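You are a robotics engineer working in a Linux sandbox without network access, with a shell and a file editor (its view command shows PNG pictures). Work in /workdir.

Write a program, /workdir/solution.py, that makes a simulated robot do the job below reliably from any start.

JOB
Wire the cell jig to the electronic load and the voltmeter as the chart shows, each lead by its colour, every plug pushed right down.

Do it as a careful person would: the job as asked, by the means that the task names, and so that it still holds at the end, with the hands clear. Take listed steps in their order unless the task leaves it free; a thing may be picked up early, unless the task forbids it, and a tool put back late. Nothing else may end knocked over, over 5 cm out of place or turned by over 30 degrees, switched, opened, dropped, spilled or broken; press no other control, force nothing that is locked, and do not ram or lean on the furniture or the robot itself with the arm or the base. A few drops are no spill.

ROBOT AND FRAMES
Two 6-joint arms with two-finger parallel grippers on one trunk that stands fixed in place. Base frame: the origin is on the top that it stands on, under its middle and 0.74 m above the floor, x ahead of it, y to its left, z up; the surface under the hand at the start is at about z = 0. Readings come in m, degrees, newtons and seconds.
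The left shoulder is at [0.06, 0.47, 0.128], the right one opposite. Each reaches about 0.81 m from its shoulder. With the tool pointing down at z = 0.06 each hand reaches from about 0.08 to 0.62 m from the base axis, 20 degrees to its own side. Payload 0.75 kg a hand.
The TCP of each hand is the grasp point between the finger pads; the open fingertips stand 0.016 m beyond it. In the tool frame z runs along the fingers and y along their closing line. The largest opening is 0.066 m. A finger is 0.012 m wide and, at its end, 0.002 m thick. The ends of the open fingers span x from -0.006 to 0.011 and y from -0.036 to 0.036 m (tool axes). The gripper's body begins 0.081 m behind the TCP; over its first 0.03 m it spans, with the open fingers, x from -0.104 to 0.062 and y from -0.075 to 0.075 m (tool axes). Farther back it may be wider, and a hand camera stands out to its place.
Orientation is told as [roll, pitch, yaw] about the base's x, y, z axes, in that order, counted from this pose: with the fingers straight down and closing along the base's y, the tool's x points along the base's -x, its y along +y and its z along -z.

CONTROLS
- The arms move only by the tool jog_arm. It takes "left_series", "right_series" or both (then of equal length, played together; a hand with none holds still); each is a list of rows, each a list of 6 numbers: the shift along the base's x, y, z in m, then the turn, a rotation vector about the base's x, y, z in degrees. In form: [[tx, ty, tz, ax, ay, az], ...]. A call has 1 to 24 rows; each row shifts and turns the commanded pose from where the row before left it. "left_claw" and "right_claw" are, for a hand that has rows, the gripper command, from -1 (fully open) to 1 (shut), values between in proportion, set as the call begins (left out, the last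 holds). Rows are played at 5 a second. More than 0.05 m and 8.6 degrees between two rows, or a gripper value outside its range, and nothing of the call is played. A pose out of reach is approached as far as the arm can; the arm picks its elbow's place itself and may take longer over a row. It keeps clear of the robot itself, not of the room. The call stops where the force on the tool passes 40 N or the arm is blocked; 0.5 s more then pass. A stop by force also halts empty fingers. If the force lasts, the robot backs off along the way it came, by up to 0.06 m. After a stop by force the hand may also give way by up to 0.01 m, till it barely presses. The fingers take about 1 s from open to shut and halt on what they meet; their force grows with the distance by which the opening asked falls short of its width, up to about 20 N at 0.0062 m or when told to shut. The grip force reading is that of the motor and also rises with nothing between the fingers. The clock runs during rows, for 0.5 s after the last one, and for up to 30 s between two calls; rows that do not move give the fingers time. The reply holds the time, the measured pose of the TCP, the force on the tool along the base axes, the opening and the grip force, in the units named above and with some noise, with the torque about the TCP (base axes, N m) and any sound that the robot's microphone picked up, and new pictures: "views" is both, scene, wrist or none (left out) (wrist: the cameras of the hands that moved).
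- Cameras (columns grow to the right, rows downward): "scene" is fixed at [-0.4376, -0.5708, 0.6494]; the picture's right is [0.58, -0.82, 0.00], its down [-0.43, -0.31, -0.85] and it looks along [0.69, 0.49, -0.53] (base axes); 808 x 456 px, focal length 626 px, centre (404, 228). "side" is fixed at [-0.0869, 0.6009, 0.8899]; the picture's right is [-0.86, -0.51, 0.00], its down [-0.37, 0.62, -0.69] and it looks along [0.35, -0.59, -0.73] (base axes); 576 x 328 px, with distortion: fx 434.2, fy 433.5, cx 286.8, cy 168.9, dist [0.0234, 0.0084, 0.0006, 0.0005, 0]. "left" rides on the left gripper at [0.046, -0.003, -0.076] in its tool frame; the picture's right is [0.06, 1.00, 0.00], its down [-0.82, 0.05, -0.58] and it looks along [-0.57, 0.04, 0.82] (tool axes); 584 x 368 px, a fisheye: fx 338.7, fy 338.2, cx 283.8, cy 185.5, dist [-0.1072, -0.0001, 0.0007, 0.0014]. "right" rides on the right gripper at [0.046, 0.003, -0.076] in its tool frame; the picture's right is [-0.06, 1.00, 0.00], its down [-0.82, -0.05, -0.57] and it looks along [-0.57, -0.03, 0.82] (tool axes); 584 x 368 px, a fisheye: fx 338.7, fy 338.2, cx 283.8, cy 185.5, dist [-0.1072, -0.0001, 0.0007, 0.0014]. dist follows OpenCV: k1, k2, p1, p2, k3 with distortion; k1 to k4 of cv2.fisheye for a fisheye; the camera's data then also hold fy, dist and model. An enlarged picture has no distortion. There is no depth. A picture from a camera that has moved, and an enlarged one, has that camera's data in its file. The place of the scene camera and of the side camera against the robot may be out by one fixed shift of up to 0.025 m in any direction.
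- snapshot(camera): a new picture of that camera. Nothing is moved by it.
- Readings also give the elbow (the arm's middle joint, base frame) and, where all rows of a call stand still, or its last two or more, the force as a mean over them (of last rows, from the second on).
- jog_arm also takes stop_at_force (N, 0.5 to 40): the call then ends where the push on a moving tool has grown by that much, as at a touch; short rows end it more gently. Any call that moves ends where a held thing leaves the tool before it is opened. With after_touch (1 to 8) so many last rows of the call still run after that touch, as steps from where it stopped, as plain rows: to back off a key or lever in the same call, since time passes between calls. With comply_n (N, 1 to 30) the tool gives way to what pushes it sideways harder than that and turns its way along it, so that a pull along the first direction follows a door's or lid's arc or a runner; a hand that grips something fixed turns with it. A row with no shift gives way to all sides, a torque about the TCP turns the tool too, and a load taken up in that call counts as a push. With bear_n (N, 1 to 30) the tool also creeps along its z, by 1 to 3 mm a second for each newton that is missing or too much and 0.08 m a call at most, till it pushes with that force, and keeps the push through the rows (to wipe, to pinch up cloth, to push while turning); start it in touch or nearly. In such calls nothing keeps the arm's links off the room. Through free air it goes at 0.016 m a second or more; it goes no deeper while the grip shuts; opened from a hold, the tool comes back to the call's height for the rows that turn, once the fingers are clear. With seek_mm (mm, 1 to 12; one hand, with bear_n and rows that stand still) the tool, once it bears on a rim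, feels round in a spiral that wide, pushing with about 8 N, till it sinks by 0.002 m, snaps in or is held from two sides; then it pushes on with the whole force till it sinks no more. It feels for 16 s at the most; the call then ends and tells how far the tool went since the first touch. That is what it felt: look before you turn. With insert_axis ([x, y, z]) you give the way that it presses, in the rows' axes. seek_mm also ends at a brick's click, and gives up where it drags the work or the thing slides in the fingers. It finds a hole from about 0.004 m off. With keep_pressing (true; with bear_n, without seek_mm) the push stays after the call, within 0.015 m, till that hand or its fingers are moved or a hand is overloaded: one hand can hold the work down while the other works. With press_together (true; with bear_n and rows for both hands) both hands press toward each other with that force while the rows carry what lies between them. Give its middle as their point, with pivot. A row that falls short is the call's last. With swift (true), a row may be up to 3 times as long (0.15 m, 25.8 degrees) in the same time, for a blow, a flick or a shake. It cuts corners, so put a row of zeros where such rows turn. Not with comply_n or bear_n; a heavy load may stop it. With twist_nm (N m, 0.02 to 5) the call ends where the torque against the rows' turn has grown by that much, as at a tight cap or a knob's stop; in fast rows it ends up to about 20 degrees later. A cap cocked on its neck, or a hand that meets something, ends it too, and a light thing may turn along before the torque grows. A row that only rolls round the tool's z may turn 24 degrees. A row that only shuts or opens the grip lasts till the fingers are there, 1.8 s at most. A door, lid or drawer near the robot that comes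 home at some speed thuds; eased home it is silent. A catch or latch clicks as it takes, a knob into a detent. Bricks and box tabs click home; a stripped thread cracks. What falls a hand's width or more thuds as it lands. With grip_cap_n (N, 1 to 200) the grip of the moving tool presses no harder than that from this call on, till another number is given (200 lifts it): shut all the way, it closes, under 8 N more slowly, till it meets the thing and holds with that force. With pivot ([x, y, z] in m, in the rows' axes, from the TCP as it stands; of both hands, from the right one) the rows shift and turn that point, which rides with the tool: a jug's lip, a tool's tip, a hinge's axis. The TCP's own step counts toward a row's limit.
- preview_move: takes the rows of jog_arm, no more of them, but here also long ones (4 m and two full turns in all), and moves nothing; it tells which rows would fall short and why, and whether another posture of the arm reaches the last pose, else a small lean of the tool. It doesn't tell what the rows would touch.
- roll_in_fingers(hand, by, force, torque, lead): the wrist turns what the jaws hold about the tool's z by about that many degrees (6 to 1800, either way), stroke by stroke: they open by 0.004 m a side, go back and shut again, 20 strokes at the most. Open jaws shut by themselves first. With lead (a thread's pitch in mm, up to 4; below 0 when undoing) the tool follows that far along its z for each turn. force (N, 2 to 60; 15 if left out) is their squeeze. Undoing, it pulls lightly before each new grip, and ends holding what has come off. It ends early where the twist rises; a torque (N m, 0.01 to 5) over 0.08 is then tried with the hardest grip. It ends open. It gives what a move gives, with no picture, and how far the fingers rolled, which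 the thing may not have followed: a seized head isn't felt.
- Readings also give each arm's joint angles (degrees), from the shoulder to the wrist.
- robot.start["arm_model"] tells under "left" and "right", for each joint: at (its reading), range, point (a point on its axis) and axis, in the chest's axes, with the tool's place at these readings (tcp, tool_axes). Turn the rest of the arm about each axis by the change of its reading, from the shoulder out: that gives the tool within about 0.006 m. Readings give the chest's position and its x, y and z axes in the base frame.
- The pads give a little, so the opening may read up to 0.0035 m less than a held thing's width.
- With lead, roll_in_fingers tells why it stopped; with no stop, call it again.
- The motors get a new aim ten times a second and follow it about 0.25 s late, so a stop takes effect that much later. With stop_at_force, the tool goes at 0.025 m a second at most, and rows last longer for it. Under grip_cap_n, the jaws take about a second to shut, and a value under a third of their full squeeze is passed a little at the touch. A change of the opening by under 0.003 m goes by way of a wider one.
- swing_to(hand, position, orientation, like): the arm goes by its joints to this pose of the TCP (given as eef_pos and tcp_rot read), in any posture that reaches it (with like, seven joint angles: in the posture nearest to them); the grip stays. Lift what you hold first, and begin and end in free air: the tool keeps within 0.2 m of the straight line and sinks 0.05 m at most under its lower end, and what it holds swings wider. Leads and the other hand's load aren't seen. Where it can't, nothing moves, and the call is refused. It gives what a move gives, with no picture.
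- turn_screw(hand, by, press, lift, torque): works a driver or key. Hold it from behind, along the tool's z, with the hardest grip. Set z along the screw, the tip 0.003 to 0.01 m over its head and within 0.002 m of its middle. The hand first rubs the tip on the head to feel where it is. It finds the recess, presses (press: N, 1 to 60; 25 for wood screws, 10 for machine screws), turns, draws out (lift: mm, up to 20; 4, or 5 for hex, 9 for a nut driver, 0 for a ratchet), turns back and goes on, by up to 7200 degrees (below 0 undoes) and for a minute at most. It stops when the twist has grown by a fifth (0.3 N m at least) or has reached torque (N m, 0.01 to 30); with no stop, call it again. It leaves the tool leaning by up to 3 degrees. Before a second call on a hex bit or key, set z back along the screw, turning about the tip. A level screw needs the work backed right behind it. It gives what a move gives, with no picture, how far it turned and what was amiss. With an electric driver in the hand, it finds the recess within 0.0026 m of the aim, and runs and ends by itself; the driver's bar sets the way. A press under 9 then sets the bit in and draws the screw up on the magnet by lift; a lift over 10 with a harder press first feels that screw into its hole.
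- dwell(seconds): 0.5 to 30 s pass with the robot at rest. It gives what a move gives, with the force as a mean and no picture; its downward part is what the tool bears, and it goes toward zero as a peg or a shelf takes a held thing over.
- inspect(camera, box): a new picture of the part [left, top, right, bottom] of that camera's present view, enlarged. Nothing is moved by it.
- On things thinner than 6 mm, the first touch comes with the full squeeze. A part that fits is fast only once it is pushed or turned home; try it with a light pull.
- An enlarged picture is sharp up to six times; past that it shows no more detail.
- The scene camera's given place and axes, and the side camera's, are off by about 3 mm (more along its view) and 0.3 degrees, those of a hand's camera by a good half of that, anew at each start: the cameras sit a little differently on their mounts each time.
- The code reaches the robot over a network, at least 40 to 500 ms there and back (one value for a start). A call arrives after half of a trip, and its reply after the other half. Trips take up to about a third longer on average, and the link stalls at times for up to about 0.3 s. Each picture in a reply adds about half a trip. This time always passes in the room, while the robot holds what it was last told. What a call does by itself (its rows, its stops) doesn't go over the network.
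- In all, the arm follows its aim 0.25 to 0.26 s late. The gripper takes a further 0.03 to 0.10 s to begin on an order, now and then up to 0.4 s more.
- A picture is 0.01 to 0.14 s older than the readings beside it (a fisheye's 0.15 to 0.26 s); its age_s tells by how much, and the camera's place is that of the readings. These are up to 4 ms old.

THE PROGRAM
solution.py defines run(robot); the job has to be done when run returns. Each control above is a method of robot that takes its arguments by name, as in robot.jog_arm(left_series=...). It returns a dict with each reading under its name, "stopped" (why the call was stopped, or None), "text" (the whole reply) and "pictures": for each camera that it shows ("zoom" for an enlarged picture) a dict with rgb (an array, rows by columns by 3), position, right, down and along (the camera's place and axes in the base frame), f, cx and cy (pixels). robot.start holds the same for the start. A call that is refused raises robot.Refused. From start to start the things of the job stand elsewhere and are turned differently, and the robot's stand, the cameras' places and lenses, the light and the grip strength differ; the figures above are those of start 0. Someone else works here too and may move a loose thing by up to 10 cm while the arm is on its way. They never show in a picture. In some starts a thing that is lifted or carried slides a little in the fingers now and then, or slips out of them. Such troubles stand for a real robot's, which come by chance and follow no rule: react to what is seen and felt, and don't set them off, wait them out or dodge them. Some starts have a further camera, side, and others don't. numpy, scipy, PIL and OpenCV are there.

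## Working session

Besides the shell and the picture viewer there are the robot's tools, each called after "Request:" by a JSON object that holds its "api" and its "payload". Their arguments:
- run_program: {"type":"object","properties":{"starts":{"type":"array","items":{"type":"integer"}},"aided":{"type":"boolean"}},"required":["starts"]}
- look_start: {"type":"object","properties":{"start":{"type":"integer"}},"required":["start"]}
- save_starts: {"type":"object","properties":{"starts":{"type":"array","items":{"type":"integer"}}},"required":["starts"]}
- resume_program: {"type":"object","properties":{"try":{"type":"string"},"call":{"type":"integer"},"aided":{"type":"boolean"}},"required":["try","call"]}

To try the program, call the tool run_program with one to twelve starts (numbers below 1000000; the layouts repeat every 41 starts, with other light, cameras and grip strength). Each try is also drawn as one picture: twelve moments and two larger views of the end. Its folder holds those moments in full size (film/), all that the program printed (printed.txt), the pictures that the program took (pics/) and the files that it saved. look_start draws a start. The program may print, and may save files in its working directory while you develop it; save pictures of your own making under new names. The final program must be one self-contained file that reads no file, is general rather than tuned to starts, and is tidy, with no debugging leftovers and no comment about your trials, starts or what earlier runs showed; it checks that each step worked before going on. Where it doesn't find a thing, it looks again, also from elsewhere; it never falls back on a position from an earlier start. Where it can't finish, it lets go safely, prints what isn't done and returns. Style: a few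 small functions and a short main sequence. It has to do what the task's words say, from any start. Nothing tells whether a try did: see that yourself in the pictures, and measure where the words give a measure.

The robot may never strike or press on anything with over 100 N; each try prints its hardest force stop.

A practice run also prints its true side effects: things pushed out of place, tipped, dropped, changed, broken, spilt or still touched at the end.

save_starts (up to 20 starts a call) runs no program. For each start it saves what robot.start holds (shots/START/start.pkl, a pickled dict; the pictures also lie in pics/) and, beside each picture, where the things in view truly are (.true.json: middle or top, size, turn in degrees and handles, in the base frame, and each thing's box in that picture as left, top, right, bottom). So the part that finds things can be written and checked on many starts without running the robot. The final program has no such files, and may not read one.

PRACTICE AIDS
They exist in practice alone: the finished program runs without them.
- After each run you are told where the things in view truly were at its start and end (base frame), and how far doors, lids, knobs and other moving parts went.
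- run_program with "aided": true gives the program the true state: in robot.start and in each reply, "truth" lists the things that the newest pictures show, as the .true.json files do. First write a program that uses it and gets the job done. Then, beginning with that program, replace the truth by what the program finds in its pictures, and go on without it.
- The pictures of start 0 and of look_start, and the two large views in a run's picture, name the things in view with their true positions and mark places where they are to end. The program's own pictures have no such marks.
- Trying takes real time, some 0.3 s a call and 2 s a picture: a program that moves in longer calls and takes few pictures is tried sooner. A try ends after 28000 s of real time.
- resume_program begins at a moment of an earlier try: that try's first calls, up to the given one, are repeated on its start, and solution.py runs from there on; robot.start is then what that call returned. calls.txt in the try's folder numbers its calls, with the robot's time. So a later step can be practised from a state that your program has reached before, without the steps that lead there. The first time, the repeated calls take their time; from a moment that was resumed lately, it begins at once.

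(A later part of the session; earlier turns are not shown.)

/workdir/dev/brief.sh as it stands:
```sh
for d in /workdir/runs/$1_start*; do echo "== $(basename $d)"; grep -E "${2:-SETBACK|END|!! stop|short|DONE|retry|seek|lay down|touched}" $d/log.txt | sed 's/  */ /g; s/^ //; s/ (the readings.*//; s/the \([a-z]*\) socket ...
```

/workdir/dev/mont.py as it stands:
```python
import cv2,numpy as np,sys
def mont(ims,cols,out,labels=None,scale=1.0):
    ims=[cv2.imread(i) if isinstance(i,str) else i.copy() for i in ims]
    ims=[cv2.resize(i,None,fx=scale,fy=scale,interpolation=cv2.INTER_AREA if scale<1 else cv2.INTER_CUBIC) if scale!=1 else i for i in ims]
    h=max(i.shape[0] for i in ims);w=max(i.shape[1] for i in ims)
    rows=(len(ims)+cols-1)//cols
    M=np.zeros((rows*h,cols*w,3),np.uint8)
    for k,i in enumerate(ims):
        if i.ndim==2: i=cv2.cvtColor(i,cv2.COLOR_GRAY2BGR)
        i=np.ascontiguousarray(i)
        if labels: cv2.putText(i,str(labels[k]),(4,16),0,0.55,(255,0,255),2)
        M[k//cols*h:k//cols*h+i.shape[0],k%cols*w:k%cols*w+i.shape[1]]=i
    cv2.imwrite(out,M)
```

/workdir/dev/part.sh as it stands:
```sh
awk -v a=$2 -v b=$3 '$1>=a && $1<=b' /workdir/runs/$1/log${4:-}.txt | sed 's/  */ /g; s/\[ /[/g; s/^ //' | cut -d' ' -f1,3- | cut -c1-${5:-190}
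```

```bash
cd /workdir && ls runs | tail -16; sh dev/brief.sh 024 'SETBACK|!! stop|retry|seek|lay down|crossings' 120
```

```text
022_start36
022_start37
022_start5
023_start29
024_start1025
024_start1029
024_start1030
024_start1031
024_start1036
024_start1040
024_start1051
024_start1057
024_start1061
024_start1062
024_start1063
024_start1064
== 024_start1025
29 crossings {'blue': 3, 'red': 1}
47 lay down at [220.0 -210.0 6.9] ypr[-96 0.0 0.0]
74 lay down at [130.0 60.0 6.9] ypr[110 0.0 0.0]
464 SETBACK the right arm did not get where it was sent
502 retry: cable [235.1 -354.5 7.0] (85, 0, 0) 44
513 mv r 2 [219.6 -337.2 17.1] trail [-1.6 1.1 4.7] F [-1.5 0.1 6.4] w 33.6 q [ 39 -14 151 1 39 -8] !! the force on the 
515 SETBACK the right arm did not get where it was sent
530 SETBACK the right arm did not get where it was sent
548 SETBACK the right arm did not get where it was sent
549 mv r 4 [189.6 -418.7 91.1] trail [1.4 1.7 -78.9] F [0.3 0.1 4.4] w 27.6 q [ 31 -16 139 -6 83 -17] !! the force on th
549 SETBACK the right arm did not get where it was sent
562 SETBACK lost sight of the blue plug
574 retry: cable [228.9 -358.3 7.0] (85, 0, 0) 44
589 SETBACK no grip on the blue cable
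605 SETBACK the right arm did not get where it was sent
== 024_start1029
29 crossings {'yellow': 1}
== 024_start1030
19 crossings {'blue': 1}
231 SETBACK lost sight of the yellow plug
== 024_start1031
19 crossings {'black': 1}
== 024_start1036
19 crossings {'yellow': 1}
== 024_start1040
27 crossings {}
273 seek 10 snap sank ['[-0.0005, -0.0006, -0.0068]']
298 retry: cable [164.0 344.6 7.0] (100, 0, 0) 43
309 mv l 2 [156.1 342.0 16.9] trail [-0.4 2.2 9.7] F [ 1.5 -1.4 0.9] w 33.8 q [-50 -13 150 -4 52 -16] !! the force on th
311 SETBACK the left arm did not get where it was sent
315 retry: cable [164.6 344.6 7.0] (100, 0, 0) 42
326 mv l 2 [156.7 341.8 16.9] trail [1.0 -1.8 6.7] F [ 1.4 -2.1 0. ] w 33.8 q [-49 -13 150 -4 52 -15] !! the force on th
328 SETBACK the left arm did not get where it was sent
332 retry: cable [165.2 344.8 7.0] (100, 0, 0) 42
344 mv l 2 [157.9 342.0 16.8] trail [0.7 -2.4 -11.0] F [ 1.8 -1.9 0.4] w 33.8 q [-49 -13 150 -4 52 -15] !! the force on 
346 SETBACK the left arm did not get where it was sent
350 retry: cable [164.8 344.3 7.0] (100, 0, 0) 43
361 mv l 2 [157.1 343.5 16.7] trail [0.8 0.1 6.0] F [0. 0.2 6.7] w 33.8 q [-50 -13 150 -3 53 -14] !! the force on the to
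363 SETBACK the left arm did not get where it was sent
367 retry: cable [163.2 344.7 7.0] (100, 0, 0) 43
378 mv l 2 [156.1 343.1 16.7] trail [2.6 -1.2 7.1] F [-0.1 -0.2 6.8] w 34.0 q [-50 -13 151 -3 52 -14] !! the force on th
380 SETBACK the left arm did not get where it was sent
384 retry: cable [164.7 344.7 7.0] (100, 0, 0) 43
395 mv l 2 [157.6 341.9 17.0] trail [0.2 -2.1 6.3] F [ 0.8 -0.8 0.4] w 34.0 q [-49 -13 150 -4 52 -15] !! the force on th
397 SETBACK the left arm did not get where it was sent
401 retry: cable [165.0 344.5 7.0] (100, 0, 0) 42
412 mv l 2 [157.3 342.5 17.1] trail [1.1 -2.2 7.2] F [ 1.1 -1.6 -0.2] w 33.8 q [-49 -13 150 -4 52 -15] !! the force on t
414 SETBACK the left arm did not get where it was sent
511 retry: cable [164.5 344.7 6.9] (100, 0, 0) 43
522 mv l 2 [155.3 343.4 16.9] trail [0.5 -0.0 6.5] F [ 0.4 -0.6 7. ] w 33.8 q [-49 -14 151 -4 52 -15] !! the force on th
524 SETBACK the left arm did not get where it was sent
== 024_start1051
19 crossings {'red': 1}
== 024_start1057
19 crossings {'red': 2}
184 lay down at [100.0 -150.0 6.9] ypr[-134 0.0 0.0]
== 024_start1061
27 crossings {}
184 retry: the blue plug has slipped in the fingers
185 lay down at [130.0 -150.0 6.9] ypr[-129 0.0 0.0]
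189 SETBACK could not line the plug up with blue voltmeter
== 024_start1062
19 crossings {'blue': 1}
== 024_start1063
29 crossings {'red': 2}
342 lay down at [250.0 -120.0 6.9] ypr[-73 0.0 0.0]
488 SETBACK no loose red plug is to be seen
536 SETBACK no loose red plug is to be seen
584 SETBACK no loose red plug is to be seen
632 SETBACK no loose red plug is to be seen
680 SETBACK no loose red plug is to be seen
728 SETBACK no loose red plug is to be seen
776 SETBACK no loose red plug is to be seen
824 SETBACK no loose red plug is to be seen
== 024_start1064
19 crossings {}
```

```bash
cd /workdir && sh dev/part.sh 024_start1040 225 312 2 230 | grep -v "track" | tail -60
```

```text
258 mv r 3 [283.9 143.7 74.9] trail [4.2 -0.1 0.4] F [-1.3 -16.2 4.8] w 13.0 q [84 52 55 -64 59 92]
259 ins q0.88 tip [2.2 -0.9 0.1] tilt [0.3 -0. ] held q0.40 tip[-0.4 0.6 -5.3] ypr[-1 3.7 0.0] F [-1.3 -16.2 4.8] TRUE [0.303, 0.141, 0.062] tilt 3
260 mv r 3 [283.6 144.0 74.9] trail [6.1 1.0 0.8] F [1.4 11.4 7.6] w 13.0 q [84 52 55 -64 59 92]
261 ins q0.89 tip [2.4 -0.6 -0.2] tilt [0.5 0. ] held q0.38 tip[-0.6 0.6 -5.3] ypr[-1 3.7 0.0] F [1.4 11.4 7.6] TRUE [0.303, 0.141, 0.062] tilt 3
262 mv r 7 [282.8 143.5 74.8] trail [7.2 -1.4 -10.2] F [0.5 1.7 1.3] w 13.0 q [84 52 55 -63 59 92]
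263 ins q0.88 tip [0.9 -0.7 -0.0] tilt [-0.3 0.2] held q0.38 tip[-0.4 0.6 -5.3] ypr[-1 3.7 0.0] F [0.5 1.7 1.3] TRUE [0.301, 0.141, 0.062] tilt 3
264 mv r 11 [282.1 144.1 75.0] trail [7.9 1.6 8.0] F [1. -1.9 6.8] w 13.0 q [84 52 55 -64 59 92]
265 ins q0.88 tip [0.7 0.1 -0.0] tilt [0.1 0.2] held q0.42 tip[-0.4 0.6 -5.3] ypr[-1 3.7 0.0] F [1. -1.9 6.8] TRUE [0.301, 0.141, 0.062] tilt 3
266 mv r 6 [281.6 144.2 74.8] trail [7.5 0.8 -0.5] F [0.9 14.2 4.2] w 13.0 q [84 52 55 -64 59 92]
267 ins q0.89 tip [0.6 0.2 -0.1] tilt [0.5 -0. ] held q0.38 tip[-0.4 0.6 -5.3] ypr[-1 3.7 0.0] F [0.9 14.2 4.2] TRUE [0.3, 0.141, 0.062] tilt 3
268 mv r 5 [281.6 144.9 74.8] trail [6.5 1.4 6.6] F [-2.2 -11.7 8.8] w 13.0 q [84 52 55 -64 60 92]
269 ins q0.89 tip [0.4 0.8 -0.3] tilt [0.2 0. ] held q0.42 tip[-0.6 0.6 -5.3] ypr[-1 3.7 0.0] F [-2.2 -11.7 8.8] TRUE [0.3, 0.142, 0.062] tilt 3
270 mv r 10 [280.2 143.4 72.4] trail [5.7 0.5 -11.9] F [3.8 16.8 -3.2] w 13.0 q [84 52 55 -62 60 91]
271 ins q0.88 tip [-1.6 0.6 -2.0] tilt [-0.8 0.3] held q0.42 tip[-0.6 0.6 -5.3] ypr[-1 3.7 0.0] F [3.8 16.8 -3.2] TRUE [0.299, 0.14, 0.059] tilt 2
272 mv r 14 [279.8 143.3 65.6] trail [4.7 2.2 6.3] F [0.8 -6. 5.8] w 13.0 q [84 52 56 -64 59 93]
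273 seek 10 snap stopped in row 2 (right hand): it sank and bears again, or is held from two sides; the commanded pose is now the measured one ['the right tool went since the first touch: [-0.0005, -0.0006, -0.0068]']
274 ins q0.57 tip [0.1 -0.0 -17.1] tilt [0.9 -1.1] held q0.32 tip[-0.4 0.6 -5.3] ypr[-1 3.7 0.0] F [-0.6 -2.8 -0.1] TRUE [0.298, 0.14, 0.046] tilt 2
275 mv r 8 [278.9 142.6 57.6] trail [-0.2 2.1 15.0] F [-2.4 -2.5 9.2] w 12.8 q [84 53 57 -66 59 95]
276 mv r 3 [278.8 142.6 57.5] trail [-0.7 2.2 18.0] F [-3.1 -0.4 11. ] w 12.8 q [84 53 57 -66 59 95]
277 mv r 3 [279.1 142.8 57.5] trail [-0.6 2.3 21.1] F [-3.3 0.4 13.4] w 12.8 q [84 53 57 -67 58 95]
278 mv r 2 [279.4 142.8 57.5] trail [-0.1 0.7 22.1] F [-6.4 -4.5 14.7] w 12.8 q [84 53 57 -66 58 95]
279 mv r 3 [279.7 143.2 57.5] trail [1.4 1.1 26.2] F [-5.9 -24.3 17.4] w 12.8 q [84 53 57 -66 59 95]
280 mv r 7 [280.0 143.1 57.6] trail [1.7 1.1 11.7] F [-2.1 5.9 9.1] w 12.8 q [84 53 57 -66 58 95]
281 mv r 10 [279.7 143.1 57.3] trail [3.0 3.3 33.1] F [-4.9 -9.1 19.5] w 12.8 q [84 53 57 -67 58 96]
282 mv r 3 [279.8 143.2 57.3] trail [3.2 3.9 36.6] F [-5.4 -21.4 20.7] w 12.8 q [84 53 57 -66 58 95]
283 mv r 3 [279.9 143.3 57.4] trail [4.1 3.9 32.3] F [-3.7 -16.1 17. ] w 12.8 q [84 53 57 -66 58 95]
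284 mv r 7 [279.9 143.4 57.3] trail [5.2 7.7 44.6] F [-2.7 0. 21.6] w 12.8 q [84 53 56 -66 59 95]
285 mv r 5 [280.0 143.4 57.4] trail [5.4 6.6 36.2] F [-2.9 -3.5 19.2] w 12.8 q [84 53 56 -66 59 94]
286 mv r 6 [279.9 143.1 57.2] trail [6.3 8.3 46.1] F [-0.9 6. 21.4] w 12.8 q [84 53 57 -66 58 95]
287 mv r 4 [279.9 143.2 57.2] trail [6.8 8.1 51.8] F [-4. -23.7 27.1] w 12.8 q [84 53 57 -66 58 95]
287 pushed [-4. -23.7 27.1] False
288 mv r 9 [278.3 141.3 58.7] trail [-2.5 0.1 -4.9] F [-0.4 -12.7 -3.1] w 12.8 q [84 53 54 -60 60 88]
289 ins q0.60 tip [-0.5 -0.3 -16.8] tilt [-3.1 -1.7] held q0.23 tip[-0.1 0.6 -5.3] ypr[0 3.7 0.0] F [-0.4 -12.7 -3.1] TRUE [0.296, 0.138, 0.046] tilt 3
289 DONE the red socket of the jig
290 mv r 1 [278.1 141.0 58.4] trail [-2.7 -0.2 -5.2] F [-0.3 -7.9 -1.4] w 27.7 q [84 53 54 -60 60 86]
291 mv r 4 [254.1 132.5 72.9] trail [-0.0 2.0 -9.7] F [2.3 20. -5.1] w 27.7 q [87 49 60 -64 62 94]
292 mv r 4 [208.5 122.1 128.9] trail [-0.7 5.4 -5.6] F [-0.2 19. -3.3] w 27.7 q [92 43 62 -62 68 92]
293 mv r 2 [208.6 120.2 157.7] trail [-0.6 3.5 -12.3] F [0.7 0.9 -6.2] w 27.7 q [92 41 59 -60 70 87]
294 mv r 13 [202.8 -321.9 352.2] trail [2.8 8.1 12.2] F [5.4 4.6 6. ] w 27.7 q [39 -19 86 9 122 44]
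295 mv l 3 [154.8 329.6 341.6] trail [2.0 -0.4 1.6] F [3.7 -3.7 7.1] w 65.9 q [-49 -28 95 -7 118 -52]
296 plugs red 0 [110.8 365.8 7.0] 157 q0.77
296 option the red socket of the load left 20.2 20.2
296 pick left cost inf None [110.8 365.8 7.0]
297 mv l 8 [166.5 343.9 94.0] trail [-0.2 0.3 3.3] F [-0.2 -0.5 4.6] w 65.9 q [-45 -26 142 -5 72 -23]
298 retry: cable [164.0 344.6 7.0] (100, 0, 0) 43
299 mv l 3 [157.2 344.8 75.6] trail [0.8 2.4 3.3] F [0.1 0. 4.7] w 33.8 q [-49 -24 144 -3 69 -15]
300 mv l 3 [155.9 343.5 65.4] trail [0.7 3.4 3.0] F [1.8 -1.5 3.4] w 33.8 q [-49 -22 146 -3 66 -16]
301 mv l 2 [156.0 342.1 60.6] trail [0.6 2.9 3.9] F [0.4 0.9 4.4] w 33.8 q [-50 -21 146 -3 64 -16]
302 mv l 2 [155.2 343.2 52.8] trail [-0.4 3.4 2.9] F [-0.8 1.1 3.3] w 33.8 q [-49 -20 147 -3 63 -16]
303 mv l 2 [156.7 340.9 47.9] trail [0.5 2.0 3.1] F [-0.3 -0.9 4.9] w 33.8 q [-49 -19 148 -4 61 -16]
304 mv l 2 [155.1 342.9 41.6] trail [-0.7 2.2 3.0] F [1. 0.8 4.9] w 33.8 q [-49 -18 149 -3 59 -16]
305 mv l 2 [156.2 342.5 36.1] trail [-0.4 2.2 3.4] F [-0.3 -0.5 3.7] w 33.8 q [-49 -17 149 -3 58 -15]
306 mv l 2 [156.3 342.8 31.2] trail [-0.0 2.6 4.9] F [0. -0.8 4.8] w 33.8 q [-49 -16 149 -3 56 -15]
307 mv l 2 [155.4 342.6 23.0] trail [-0.5 2.8 4.2] F [0.7 0.5 3.7] w 33.8 q [-49 -14 150 -4 55 -14]
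308 mv l 2 [155.9 342.4 18.0] trail [-0.5 2.7 4.5] F [0.9 -1.3 4.8] w 33.8 q [-49 -14 150 -4 53 -14]
309 mv l 2 [156.1 342.0 16.9] trail [-0.4 2.2 9.7] F [1.5 -1.4 0.9] w 33.8 q [-50 -13 150 -4 52 -16] !! stopped in row 2 (left hand): the force on the tool passed its limit at 44 N (the readings are from after the stop); the comma
310 mv l 1 [156.4 342.4 17.0] trail [0.3 0.4 0.1] F [-1.7 4.1 3.9] w 28.1 q [-50 -13 150 -3 52 -16]
311 mv l 5 [156.7 342.1 164.8] trail [0.6 0.1 -5.2] F [0.8 -0.8 -5.4] w 27.9 q [-50 -30 131 -3 89 -18]
311 SETBACK the left arm did not get where it was sent
312 mv l 6 [143.4 330.1 336.7] trail [2.6 0.1 -3.3] F [-2. 3.4 -6.5] w 65.9 q [-52 -30 97 -7 118 -55]
```

```bash
cd /workdir && cat dev/show.py; ls runs/024_start1040 runs/024_start1040/film; sed -n 305,312p runs/024_start1040/calls.txt | cut -c1-400
```

```text
import sys
from S import *
from mont import mont
scale=0.6; cols=4; ims=[]; ns=[]
for a in sys.argv[1:]:
    if 'start' in a: run=a; F=fits(run); P=pics(run)
    elif a[0]=='s': scale=float(a[1:])
    elif a[0]=='c': cols=int(a[1:])
    else:
        lo,hi=(a.split('-')*2)[:2]
        for n in sorted(k for k in P if int(lo)<=k<=int(hi)):
            v=load(P[n]); im=v.rgb[...,::-1].astype(np.uint8).copy()
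            for f in F:
                if f['n']==n: draw(im,v,globals()[f['shape']],Pose(np.array(f['p']),np.array(f['R'])))
            ims.append(im); ns.append(n)
mont(ims,min(cols,len(ims)),'/workdir/dev/v/a.png',ns,scale)
runs/024_start1040:
calls.txt
film
film.png
fits.jsonl
log.txt
log2.txt
moves.jsonl
pics
printed.txt
solution.py

runs/024_start1040/film:
00_0s.png
01_23s.png
02_47s.png
03_89s.png
04_118s.png
05_148s.png
06_185s.png
07_232s.png
08_289s.png
09_413s.png
10_512s.png
11_617s.png
305 375.1 s jog_arm
306 376.0 s jog_arm
307 377.0 s jog_arm
308 377.9 s jog_arm
309 379.0 s jog_arm
310 379.9 s jog_arm
311 381.5 s jog_arm
312 383.3 s jog_arm
```

```bash
cd /workdir && sh dev/part.sh 024_start1025 440 606 2 200 | grep -v "track" | grep -vE "^(50[4-9]|51[0-1]|57[6-9]|58[0-4]) "
```

```text
440 mv r 3 [284.7 -122.0 65.9] trail [-0.5 4.5 20.9] F [-5.6 -9. 23.3] w 12.7 q [80 16 122 -75 57 127]
440 pushed [-5.6 -9. 23.3] True
441 mv r 4 [286.7 -122.6 66.4] trail [1.1 -0.1 0.2] F [3.8 1. -3.3] w 12.7 q [80 16 120 -72 57 123]
442 ins q0.61 tip [0.1 -0.1 -17.0] tilt [-1.4 -0.8] held q0.26 tip[-0.3 0.6 -2.1] ypr[-0 -1.5 -0.0] F [3.8 1. -3.3] TRUE [0.3, -0.147, 0.046] tilt 1
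442 DONE the blue socket of the jig
443 mv r 1 [286.1 -123.7 65.3] trail [0.5 -1.2 -0.9] F [0.1 -1.6 -3.2] w 27.9 q [79 16 120 -71 57 122]
444 mv r 4 [259.7 -125.6 83.2] trail [1.5 -0.1 -2.3] F [2.5 9.2 -5. ] w 27.9 q [84 13 122 -69 62 123]
445 mv r 4 [211.3 -127.0 133.4] trail [0.5 -1.4 -5.1] F [0.4 -0.8 -7.5] w 27.9 q [93 7 119 -62 72 116]
446 mv r 2 [211.5 -124.4 166.3] trail [0.7 1.2 -3.7] F [0.7 0.5 -6.5] w 27.9 q [93 4 116 -60 75 110]
447 mv r 13 [226.4 -328.4 340.5] trail [3.4 1.6 0.5] F [0.6 0.9 -7. ] w 65.8 q [35 -16 86 7 121 38]
449 mv r 2 [204.8 -329.1 344.4] trail [4.8 0.9 4.4] F [6.1 3.6 5.8] w 65.8 q [38 -20 88 8 121 41]
450 mv l 6 [199.7 161.6 346.2] trail [-0.3 1.6 6.2] F [-5. 8.6 -10.8] w 65.8 q [-58 5 62 -16 120 -65]
452 mv l 6 [200.8 330.9 348.8] trail [0.8 0.9 8.8] F [4.7 -4. 6.3] w 65.8 q [-37 -21 88 -9 121 -41]
453 mv r 6 [202.1 -158.3 342.9] trail [2.1 1.7 2.9] F [-6.4 -10.1 -9.8] w 65.8 q [58 7 60 15 121 65]
454 plugs blue 2 [200.5 -416.9 7.0] -120 q0.60
454 option the blue socket of the voltmeter right 1.7 1.7
454 pick right cost 0.7 (121, 8, 7) [200.5 -416.9 7.0]
455 mv r 12 [196.8 -405.8 129.9] trail [-0.8 1.0 6.6] F [3.6 4.9 2. ] w 65.8 q [47 -19 135 -16 92 -16]
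456 lying q0.60 [178.4 -423.7 5.4] ypr[-114 0.5 1.7] fingertip at [-16.2 14.5 109.8] F [3.6 4.9 2. ] TRUE [0.16, -0.417, 0.007] tilt 90
456 pick right cost 5.6 (116, -24, 0) [178.4 -423.7 7.0]
457 mv r 6 [190.5 -413.4 99.2] trail [6.8 7.4 34.4] F [1.3 1.1 4.7] w 39.8 q [38 -17 139 -10 85 -13] !! None None ["right hand out of reach, approached as far as the arm can: row 3 (row 3: the arm wou
458 lying q0.72 [174.7 -424.8 4.1] ypr[-113 0.4 2.8] fingertip at [-10.0 13.0 80.1] F [1.3 1.1 4.7] TRUE [0.16, -0.417, 0.007] tilt 90
459 mv r 1 [190.2 -413.6 98.7] trail [-0.3 -0.2 -0.5] F [-0.7 0.1 2.8] w 27.9 q [38 -17 139 -10 85 -13]
460 mv r 9 [188.1 -416.7 72.8] trail [8.0 3.3 37.7] F [1.2 1.6 4.9] w 27.9 q [35 -15 142 -8 78 -11] !! None None ["right hand out of reach, approached as far as the arm can: row 4 (row 4: the arm woul
461 lying q0.68 [172.0 -424.4 3.7] ypr[-113 0.1 2.5] fingertip at [-6.2 12.4 53.9] F [1.2 1.6 4.9] TRUE [0.16, -0.417, 0.007] tilt 90
462 mv r 8 [188.5 -417.6 72.3] trail [11.1 1.7 55.9] F [0.4 0. 4.2] w 27.6 q [34 -15 142 -9 78 -11] !! None None ["right hand out of reach, approached as far as the arm can: row 1 (row 1: the arm woul
463 mv r 1 [188.8 -418.1 72.3] trail [0.3 -0.5 0.0] F [2.3 -1.8 4.1] w 27.3 q [34 -15 142 -9 78 -11]
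464 mv r 4 [186.3 -418.3 164.2] trail [-2.2 -0.7 -5.8] F [0.3 0.2 -5.1] w 27.9 q [34 -24 130 -8 100 -14]
464 SETBACK the right arm did not get where it was sent
465 mv r 8 [232.3 -329.3 334.5] trail [1.8 0.7 -5.5] F [-5.3 -3. -7.6] w 65.8 q [33 -16 87 8 119 36]
467 mv r 2 [204.4 -327.7 334.2] trail [4.4 2.3 -5.8] F [6. 4. 6.5] w 65.8 q [37 -20 91 9 119 41]
468 mv l 6 [200.7 162.5 344.7] trail [0.7 2.5 4.7] F [-5.9 9.8 -10.3] w 65.8 q [-57 5 62 -16 120 -65]
470 mv l 6 [202.7 330.6 347.9] trail [2.7 0.6 7.9] F [5.6 -4.8 4.9] w 65.8 q [-36 -20 88 -10 121 -41]
471 mv r 6 [197.6 -158.7 334.1] trail [-2.4 1.3 -5.9] F [-5.6 -9. -10.5] w 65.8 q [58 5 64 16 118 65]
473 mv r 4 [197.3 -79.9 335.6] trail [-2.7 0.1 -4.4] F [-4.8 -14.2 -12.4] w 65.8 q [70 18 43 1 119 71]
475 mv r 8 [199.7 -326.4 333.9] trail [-0.3 3.6 -6.1] F [5.9 4.5 6.3] w 65.8 q [38 -21 91 9 119 42]
476 mv l 8 [197.0 80.1 344.1] trail [-3.0 0.1 4.1] F [-5.2 14.4 -12.1] w 65.8 q [-70 18 41 0 120 -70]
478 mv l 7 [199.8 301.5 345.9] trail [-0.2 1.5 5.9] F [5.6 -5.3 6.1] w 65.8 q [-43 -18 86 -10 119 -47]
480 mv l 2 [199.0 331.3 348.3] trail [-1.0 1.3 8.3] F [5.2 -4.5 5.4] w 65.8 q [-37 -21 89 -9 121 -41]
481 mv r 2 [197.5 -302.3 334.4] trail [-2.5 -2.3 -5.6] F [-4.5 -5.5 -6.4] w 65.8 q [43 -18 89 9 118 47]
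483 mv r 2 [200.1 -326.7 335.1] trail [0.1 3.3 -4.9] F [5.5 4.3 6.2] w 65.8 q [38 -21 91 9 119 42]
484 mv l 6 [296.9 162.5 344.5] trail [-3.1 2.5 4.5] F [-7.9 10.7 -12.1] w 65.8 q [-50 14 48 -4 120 -52]
486 mv l 6 [201.1 335.1 347.8] trail [1.1 5.1 7.8] F [5.7 -4.7 5.9] w 65.8 q [-36 -21 89 -9 121 -40]
487 mv r 6 [299.7 -157.3 332.8] trail [-0.3 2.7 -7.2] F [-8.5 -10.7 -11.4] w 65.8 q [51 15 50 4 119 52]
489 mv r 4 [296.9 -79.1 331.1] trail [-3.1 0.9 -8.9] F [-7.2 -14.1 -10.1] w 65.8 q [65 22 39 -15 112 58]
491 mv r 8 [200.9 -328.4 339.3] trail [0.9 1.6 -0.7] F [5. 5.7 5.5] w 65.8 q [38 -20 90 9 120 42]
492 mv l 8 [298.4 84.0 343.8] trail [-1.6 4.0 3.8] F [-6.9 14.2 -13.3] w 65.8 q [-64 22 37 15 113 -57]
494 mv l 7 [304.3 300.9 343.1] trail [4.3 0.9 3.1] F [9.2 -5.7 6. ] w 65.8 q [-31 -4 72 -6 118 -34]
496 mv l 4 [201.4 332.4 344.6] trail [1.4 2.4 4.6] F [5.6 -4.5 6. ] w 65.8 q [-36 -21 89 -9 120 -40]
497 mv r 4 [295.9 -302.7 334.7] trail [-4.1 -2.7 -5.3] F [-8.4 -5.6 -7.6] w 65.8 q [32 -5 76 5 117 34]
498 plugs blue 12 [189.5 -440.3 7.0] -117 q0.50
498 option the blue socket of the voltmeter right 7.3 7.3
498 pick right cost 5.8 (116, -8, 0) [189.5 -440.3 7.0]
499 mv r 9 [189.7 -431.7 121.9] trail [-3.9 2.9 -2.4] F [6.1 4. 1.9] w 65.8 q [31 -22 137 -10 90 -22]
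500 lying q0.59 [171.5 -427.8 -5.0] ypr[-113 0.5 1.2] fingertip at [2.6 18.3 112.1] F [6.1 4. 1.9] TRUE [0.16, -0.417, 0.007] tilt 90
500 pick right cost inf None [171.5 -427.8 7.0]
501 mv r 5 [231.2 -354.5 87.0] trail [-3.1 1.2 -3.9] F [6.3 2. 1.6] w 65.8 q [32 -25 142 2 59 -22]
502 retry: cable [235.1 -354.5 7.0] (85, 0, 0) 44
503 mv r 3 [219.7 -337.8 76.3] trail [-2.1 0.8 -0.6] F [1.2 0.4 4.8] w 33.7 q [39 -24 144 1 55 -10]
512 mv r 2 [219.2 -337.1 17.5] trail [-2.2 1.5 -0.5] F [0.9 1. 5.1] w 33.7 q [39 -14 151 1 39 -10]
513 mv r 2 [219.6 -337.2 17.1] trail [-1.6 1.1 4.7] F [-1.5 0.1 6.4] w 33.6 q [39 -14 151 1 39 -8] !! stopped in row 2 (right hand): the force on the tool passed its limit at 40 N (the readings are fr
514 mv r 1 [219.9 -337.6 17.2] trail [0.3 -0.4 0.1] F [0.6 -0.1 1.8] w 27.6 q [39 -14 151 1 39 -9]
515 mv r 5 [214.7 -336.5 163.8] trail [-4.9 0.7 -6.2] F [0.8 1.2 -5.5] w 27.6 q [40 -32 132 1 76 -7]
515 SETBACK the right arm did not get where it was sent
516 mv r 8 [221.7 -330.4 336.5] trail [2.2 -0.4 -3.5] F [-5.1 -2.4 -8.1] w 65.7 q [35 -18 88 7 120 37]
518 mv l 6 [201.0 164.9 341.0] trail [1.0 4.9 1.0] F [-5. 8.2 -9.3] w 65.8 q [-57 4 64 -15 119 -64]
520 mv l 6 [200.1 329.4 343.3] trail [0.1 -0.6 3.3] F [5.2 -4.3 5.3] w 65.8 q [-37 -21 90 -9 120 -41]
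521 mv r 6 [203.2 -158.1 337.7] trail [3.2 1.9 -2.3] F [-6. -9.4 -9.3] w 65.7 q [58 6 62 15 120 64]
522 plugs blue 2 [201.0 -417.4 7.0] -119 q0.59
522 option the blue socket of the voltmeter right 3.2 3.2
522 pick right cost 2.2 (121, 8, 7) [201.0 -417.4 7.0]
523 mv r 12 [199.6 -407.6 123.3] trail [1.7 -0.2 0.0] F [4.5 6.1 1.4] w 65.7 q [46 -18 136 -17 90 -17]
524 lying q0.55 [178.6 -422.8 5.3] ypr[-112 21.5 4.1] fingertip at [-51.2 21.3 90.5] F [4.5 6.1 1.4] TRUE [0.16, -0.417, 0.007] tilt 90
524 pick right cost 6.6 (126, -24, 7) [178.6 -422.8 7.0]
525 mv r 6 [187.6 -418.1 100.8] trail [18.7 15.2 30.0] F [4.9 5.2 1. ] w 39.6 q [38 -21 141 -11 84 -16] !! None None ["right hand out of reach, approached as far as the arm can: row 3 (row 3: the arm 
526 lying q0.60 [174.4 -424.5 4.3] ypr[-114 20.6 0.4] fingertip at [-32.9 9.5 75.2] F [4.9 5.2 1. ] TRUE [0.16, -0.417, 0.007] tilt 90
527 mv r 1 [187.3 -417.6 100.6] trail [-0.3 0.5 -0.2] F [5.6 4.5 1. ] w 27.6 q [38 -21 141 -11 83 -16]
528 mv r 9 [186.6 -418.3 96.3] trail [13.0 8.0 63.1] F [1.3 3.1 3.2] w 27.6 q [37 -21 142 -10 82 -16] !! None None ["right hand out of reach, approached as far as the arm can: row 2 (row 2: the arm wo
529 mv r 1 [186.5 -418.4 96.1] trail [-0.1 -0.1 -0.2] F [2.8 2. 2.6] w 27.6 q [37 -22 142 -10 82 -16]
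530 mv r 3 [182.4 -420.3 165.2] trail [-4.2 -2.0 -4.8] F [1.1 -0.2 -5.6] w 27.6 q [37 -28 132 -10 98 -18]
530 SETBACK the right arm did not get where it was sent
531 mv r 9 [228.9 -332.1 334.2] trail [-2.1 -2.1 -5.8] F [-5.9 -3.8 -7.7] w 65.7 q [34 -17 88 7 119 37]
533 mv r 2 [200.9 -329.4 335.0] trail [0.9 0.6 -5.0] F [6.4 4.6 5.3] w 65.7 q [38 -21 91 8 119 42]
534 mv l 6 [197.7 163.8 344.0] trail [-2.3 3.8 4.0] F [-5.9 9.8 -9.4] w 65.8 q [-58 4 64 -16 119 -65]
536 mv l 6 [199.4 327.4 344.8] trail [-0.6 -2.6 4.8] F [4.8 -5.1 5.1] w 65.8 q [-37 -21 89 -10 120 -42]
537 mv r 6 [198.4 -162.5 333.0] trail [-1.6 -2.5 -7.0] F [-5.6 -8.3 -9.5] w 65.7 q [58 4 65 15 118 64]
539 mv r 4 [200.0 -80.3 331.4] trail [0.0 -0.3 -8.6] F [-5.7 -13.5 -11.9] w 65.7 q [70 18 45 0 118 70]
540 plugs blue 3 [201.6 -417.4 7.0] -120 q0.53
540 option the blue socket of the voltmeter right 4.7 4.7
540 pick right cost 3.7 (121, 8, 7) [201.6 -417.4 7.0]
541 mv r 12 [195.9 -407.0 118.9] trail [-2.7 0.4 -4.4] F [5.9 5.9 1. ] w 65.7 q [47 -18 136 -16 89 -15]
542 lying q0.59 [177.9 -422.7 5.7] ypr[-113 0.5 1.8] fingertip at [-14.2 15.1 99.1] F [5.9 5.9 1. ] TRUE [0.16, -0.417, 0.007] tilt 90
542 pick right cost 9.3 (116, -24, -7) [177.9 -422.7 7.0]
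543 mv r 5 [193.1 -416.8 97.4] trail [2.4 8.6 22.5] F [2.3 2. 3.3] w 39.6 q [36 -16 138 -10 85 -17] !! None None ["right hand out of reach, approached as far as the arm can: row 3 (row 3: the arm woul
544 lying q0.72 [173.3 -425.7 4.2] ypr[-113 -0.4 2.2] fingertip at [-8.0 16.1 78.7] F [2.3 2. 3.3] TRUE [0.16, -0.417, 0.007] tilt 90
545 mv r 1 [192.7 -417.0 97.0] trail [-0.4 -0.2 -0.4] F [-0.3 -0.8 2.7] w 27.6 q [36 -16 138 -10 85 -17]
546 mv r 9 [189.4 -419.5 74.0] trail [7.8 4.0 39.3] F [1.8 1.3 4.7] w 27.6 q [31 -14 141 -7 79 -17] !! None None ["right hand out of reach, approached as far as the arm can: row 4 (row 4: the arm woul
547 mv r 1 [189.2 -419.6 73.8] trail [-0.2 -0.1 -0.2] F [0.7 1.6 4.1] w 27.6 q [31 -14 141 -7 79 -17]
548 mv r 4 [188.2 -420.4 77.7] trail [-1.2 -0.9 -92.3] F [3.5 0.6 -7.3] w 27.4 q [31 -14 141 -7 80 -17] !! None None ["right hand out of reach, approached as far as the arm can: row 1 (row 1: the arm 
548 SETBACK the right arm did not get where it was sent
549 mv r 4 [189.6 -418.7 91.1] trail [1.4 1.7 -78.9] F [0.3 0.1 4.4] w 27.6 q [31 -16 139 -6 83 -17] !! stopped in row 3 (right hand): the force on the tool passed its limit at 40 N (the readings are 
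549 SETBACK the right arm did not get where it was sent
550 mv r 3 [187.5 -419.2 166.7] trail [-2.1 -0.5 -3.3] F [0.5 -0.3 -6.5] w 27.6 q [31 -23 129 -7 101 -19]
551 mv r 8 [231.5 -330.3 336.9] trail [-0.1 -0.3 -3.1] F [-4.7 -3. -5.1] w 65.7 q [34 -16 87 7 120 37]
553 mv r 2 [204.1 -328.4 337.4] trail [4.1 1.6 -2.6] F [5.9 4.2 6.4] w 65.7 q [38 -20 90 8 120 41]
554 mv l 6 [198.5 160.7 342.2] trail [-1.5 0.7 2.2] F [-3.5 5.8 -6.2] w 65.8 q [-58 5 63 -16 119 -65]
556 mv l 6 [202.5 327.7 344.5] trail [2.5 -2.3 4.5] F [5.1 -4.5 5.3] w 65.8 q [-37 -20 89 -10 120 -41]
557 mv r 6 [201.1 -157.6 334.1] trail [1.1 2.4 -5.9] F [-5.6 -8.7 -9.3] w 65.7 q [58 6 63 15 120 65]
558 plugs blue 2 [200.9 -417.0 7.0] -119 q0.63
558 option the blue socket of the voltmeter right 5.0 5.0
558 pick right cost 5.0 (100, 0, -7) [200.9 -417.0 7.0]
559 mv r 10 [205.1 -417.9 120.4] trail [-3.1 0.0 -4.9] F [6.3 3.4 2.5] w 65.7 q [21 -27 138 -1 82 -40]
561 mv r 1 [205.0 -418.5 120.1] trail [-3.2 -0.6 -5.2] F [4.6 3. 0.7] w 27.6 q [21 -27 138 -1 82 -40]
562 mv r 3 [206.6 -419.0 161.0] trail [-1.6 -1.1 -9.0] F [0.6 0.3 -5.1] w 27.6 q [21 -29 131 -1 91 -40]
562 SETBACK lost sight of the blue plug
563 mv r 9 [231.3 -331.6 333.7] trail [0.4 -1.6 -6.3] F [-5.4 -3.6 -7.9] w 65.7 q [34 -16 88 7 119 36]
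565 mv r 2 [205.2 -329.0 334.1] trail [5.2 1.0 -5.9] F [5.9 4.3 6.4] w 65.7 q [38 -20 91 8 119 41]
566 mv l 6 [197.6 158.8 342.3] trail [-2.4 -1.2 2.3] F [-5.3 9.8 -10.7] w 65.8 q [-58 5 63 -16 119 -65]
568 mv l 6 [198.0 325.0 343.0] trail [-2.0 -5.0 3.0] F [5.5 -4.7 5.7] w 65.8 q [-38 -21 90 -10 120 -42]
569 mv r 6 [202.0 -160.0 335.7] trail [2.0 0.0 -4.3] F [-5.2 -9. -9.5] w 65.7 q [58 6 63 15 120 64]
570 plugs blue 2 [200.9 -417.2 7.0] -120 q0.60
570 option the blue socket of the voltmeter right 6.2 6.2
570 pick right cost 5.2 (121, 8, 7) [200.9 -417.2 7.0]
571 mv r 12 [196.6 -409.4 121.6] trail [-1.2 -2.3 -1.7] F [5. 7.1 0.4] w 65.7 q [47 -18 136 -17 90 -15]
572 lying q0.56 [177.7 -422.8 4.9] ypr[-113 0.1 1.9] fingertip at [-11.3 17.0 102.5] F [5. 7.1 0.4] TRUE [0.16, -0.417, 0.007] tilt 90
572 pick right cost 11.5 (121, -24, 0) [177.7 -422.8 7.0]
573 mv r 6 [228.6 -360.3 88.5] trail [0.2 -0.7 -2.4] F [6.4 4. 1.5] w 65.7 q [30 -26 143 3 60 -41]
574 retry: cable [228.9 -358.3 7.0] (85, 0, 0) 44
575 mv r 4 [225.6 -330.7 76.8] trail [-3.2 -3.2 -1.0] F [-2.5 -3.6 2.3] w 33.6 q [40 -22 143 1 55 -10]
585 mv r 2 [227.9 -329.1 16.9] trail [-0.6 0.9 4.7] F [-5.3 -3.7 38.6] w 33.0 q [39 -12 149 1 38 -10]
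585 touched [-5.3 -3.7 38.6]
586 mv r 2 [221.6 -334.9 23.0] trail [-6.9 -4.9 -7.0] F [0. 0.1 -7.7] w 33.6 q [39 -14 149 2 42 -10]
587 mv r 1 [222.1 -334.1 24.4] trail [-6.4 -4.1 -5.6] F [-2.4 -1. -4. ] w 0.0 q [39 -14 148 2 42 -11]
587 closed w 0.0 at [228.2 -328.5 7.0]
588 mv r 1 [222.2 -333.7 24.6] trail [-6.3 -3.7 -5.4] F [3. 1.2 -4. ] w 28.0 q [39 -14 148 1 42 -10]
589 mv r 5 [224.3 -331.7 160.6] trail [-4.2 -1.7 -9.4] F [1.2 0.9 -6. ] w 28.0 q [39 -29 130 1 75 -10]
589 SETBACK no grip on the blue cable
590 mv r 8 [229.2 -331.4 336.5] trail [-1.7 -1.4 -3.5] F [-4.8 -3.8 -8. ] w 65.9 q [34 -16 87 7 120 36]
592 mv r 2 [202.4 -327.8 339.1] trail [2.4 2.2 -0.9] F [7. 3.9 5.4] w 65.9 q [38 -20 90 8 120 41]
593 mv l 6 [196.8 158.9 340.7] trail [-3.2 -1.1 0.7] F [-5.7 9.3 -9.3] w 65.8 q [-58 5 63 -16 119 -65]
595 mv l 6 [200.3 324.8 345.8] trail [0.3 -5.2 5.8] F [5.1 -4.1 4.7] w 65.8 q [-38 -20 89 -10 120 -42]
596 mv r 6 [200.0 -161.0 337.4] trail [0.0 -1.0 -2.6] F [-6.1 -10.3 -9.9] w 65.9 q [58 6 63 15 120 64]
597 plugs blue 2 [200.6 -417.2 7.0] -120 q0.59
597 option the blue socket of the voltmeter right 1.7 1.7
597 pick right cost 0.8 (121, 8, 7) [200.6 -417.2 7.0]
598 mv r 12 [197.0 -406.9 123.0] trail [-0.6 0.2 -0.3] F [5.6 6.2 1.5] w 65.9 q [47 -18 136 -17 90 -16]
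599 lying q0.61 [177.9 -423.3 5.2] ypr[-114 0.2 1.8] fingertip at [-14.1 15.9 103.4] F [5.6 6.2 1.5] TRUE [0.16, -0.417, 0.007] tilt 90
599 pick right cost 6.6 (116, -24, -7) [177.9 -423.3 7.0]
600 mv r 5 [192.8 -418.6 98.3] trail [3.8 6.4 27.6] F [0.3 0.9 5.6] w 40.0 q [35 -16 138 -10 85 -18] !! None None ["right hand out of reach, approached as far as the arm can: row 3 (row 3: the arm wou
601 lying q0.72 [172.9 -426.1 3.8] ypr[-113 -0.3 2.0] fingertip at [-6.9 16.1 79.5] F [0.3 0.9 5.6] TRUE [0.16, -0.417, 0.007] tilt 90
602 mv r 1 [192.5 -418.7 97.2] trail [-0.3 -0.1 -1.1] F [0.4 -0.1 3.3] w 28.0 q [34 -16 138 -10 85 -18]
603 mv r 9 [189.4 -418.2 82.2] trail [8.3 5.8 47.2] F [0.7 0.5 4. ] w 28.0 q [33 -15 140 -8 81 -17] !! None None ["right hand out of reach, approached as far as the arm can: row 3 (row 3: the arm woul
604 mv r 1 [189.2 -418.2 82.1] trail [-0.2 0.0 -0.1] F [0.9 0.9 4.6] w 28.0 q [33 -15 140 -8 81 -17]
605 mv r 4 [188.6 -418.5 163.3] trail [-0.8 -0.3 -6.7] F [1.1 -0.7 -7. ] w 28.0 q [33 -22 130 -8 100 -19]
605 SETBACK the right arm did not get where it was sent
606 mv r 9 [200.2 -330.0 334.5] trail [0.2 0.0 -5.5] F [-4. -4.4 -8.7] w 28.0 q [38 -21 91 8 119 41]
606 END wall 1822 cpu 68
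```

```bash
cd /workdir && grep -E "^ *(457|460|548|549|525) " runs/024_start1025/log2.txt | cut -c1-700; cd dev && python show.py 024_start1025 454 456 458 461 502 560 s0.7 c3
```

```text
 457  756.5     mv r 6 [190.5 -413.4 99.2] trail [6.8 7.4 34.4] F [1.3 1.1 4.7] w 39.8 q [ 38 -17 139 -10  85 -13] !! None None ["right hand out of reach, approached as far as the arm can: row 3 (row 3: the arm would meet the robot's body; short by 0.004 m and 2.0 degrees)"]
 460  760.4     mv r 9 [188.1 -416.7 72.8] trail [8.0 3.3 37.7] F [1.2 1.6 4.9] w 27.9 q [ 35 -15 142  -8  78 -11] !! None None ["right hand out of reach, approached as far as the arm can: row 4 (row 4: the arm would meet the robot's body; short by 0.004 m and 1.0 degrees)"]
 525  867.7     mv r 6 [187.6 -418.1 100.8] trail [18.7 15.2 30.0] F [4.9 5.2 1. ] w 39.6 q [ 38 -21 141 -11  84 -16] !! None None ["right hand out of reach, approached as far as the arm can: row 3 (row 3: the arm would meet the robot's body; short by 0.01 m and 5.0 degrees)"]
 548  904.6     mv r 4 [188.2 -420.4 77.7] trail [-1.2 -0.9 -92.3] F [ 3.5  0.6 -7.3] w 27.4 q [ 31 -14 141  -7  80 -17] !! None None ["right hand out of reach, approached as far as the arm can: row 1 (row 1: the arm would meet the robot's body; short by 0.024 m and 0.0 degrees)"]
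 548  904.6 SETBACK the right arm did not get where it was sent
 549  906.0     mv r 4 [189.6 -418.7 91.1] trail [1.4 1.7 -78.9] F [0.3 0.1 4.4] w 27.6 q [ 31 -16 139  -6  83 -17] !! stopped in row 3 (right hand): the force on the tool passed its limit at 40 N (the readings are from after the stop); the commanded pose is now the measured one None []
 549  906.0 SETBACK the right arm did not get where it was sent
```

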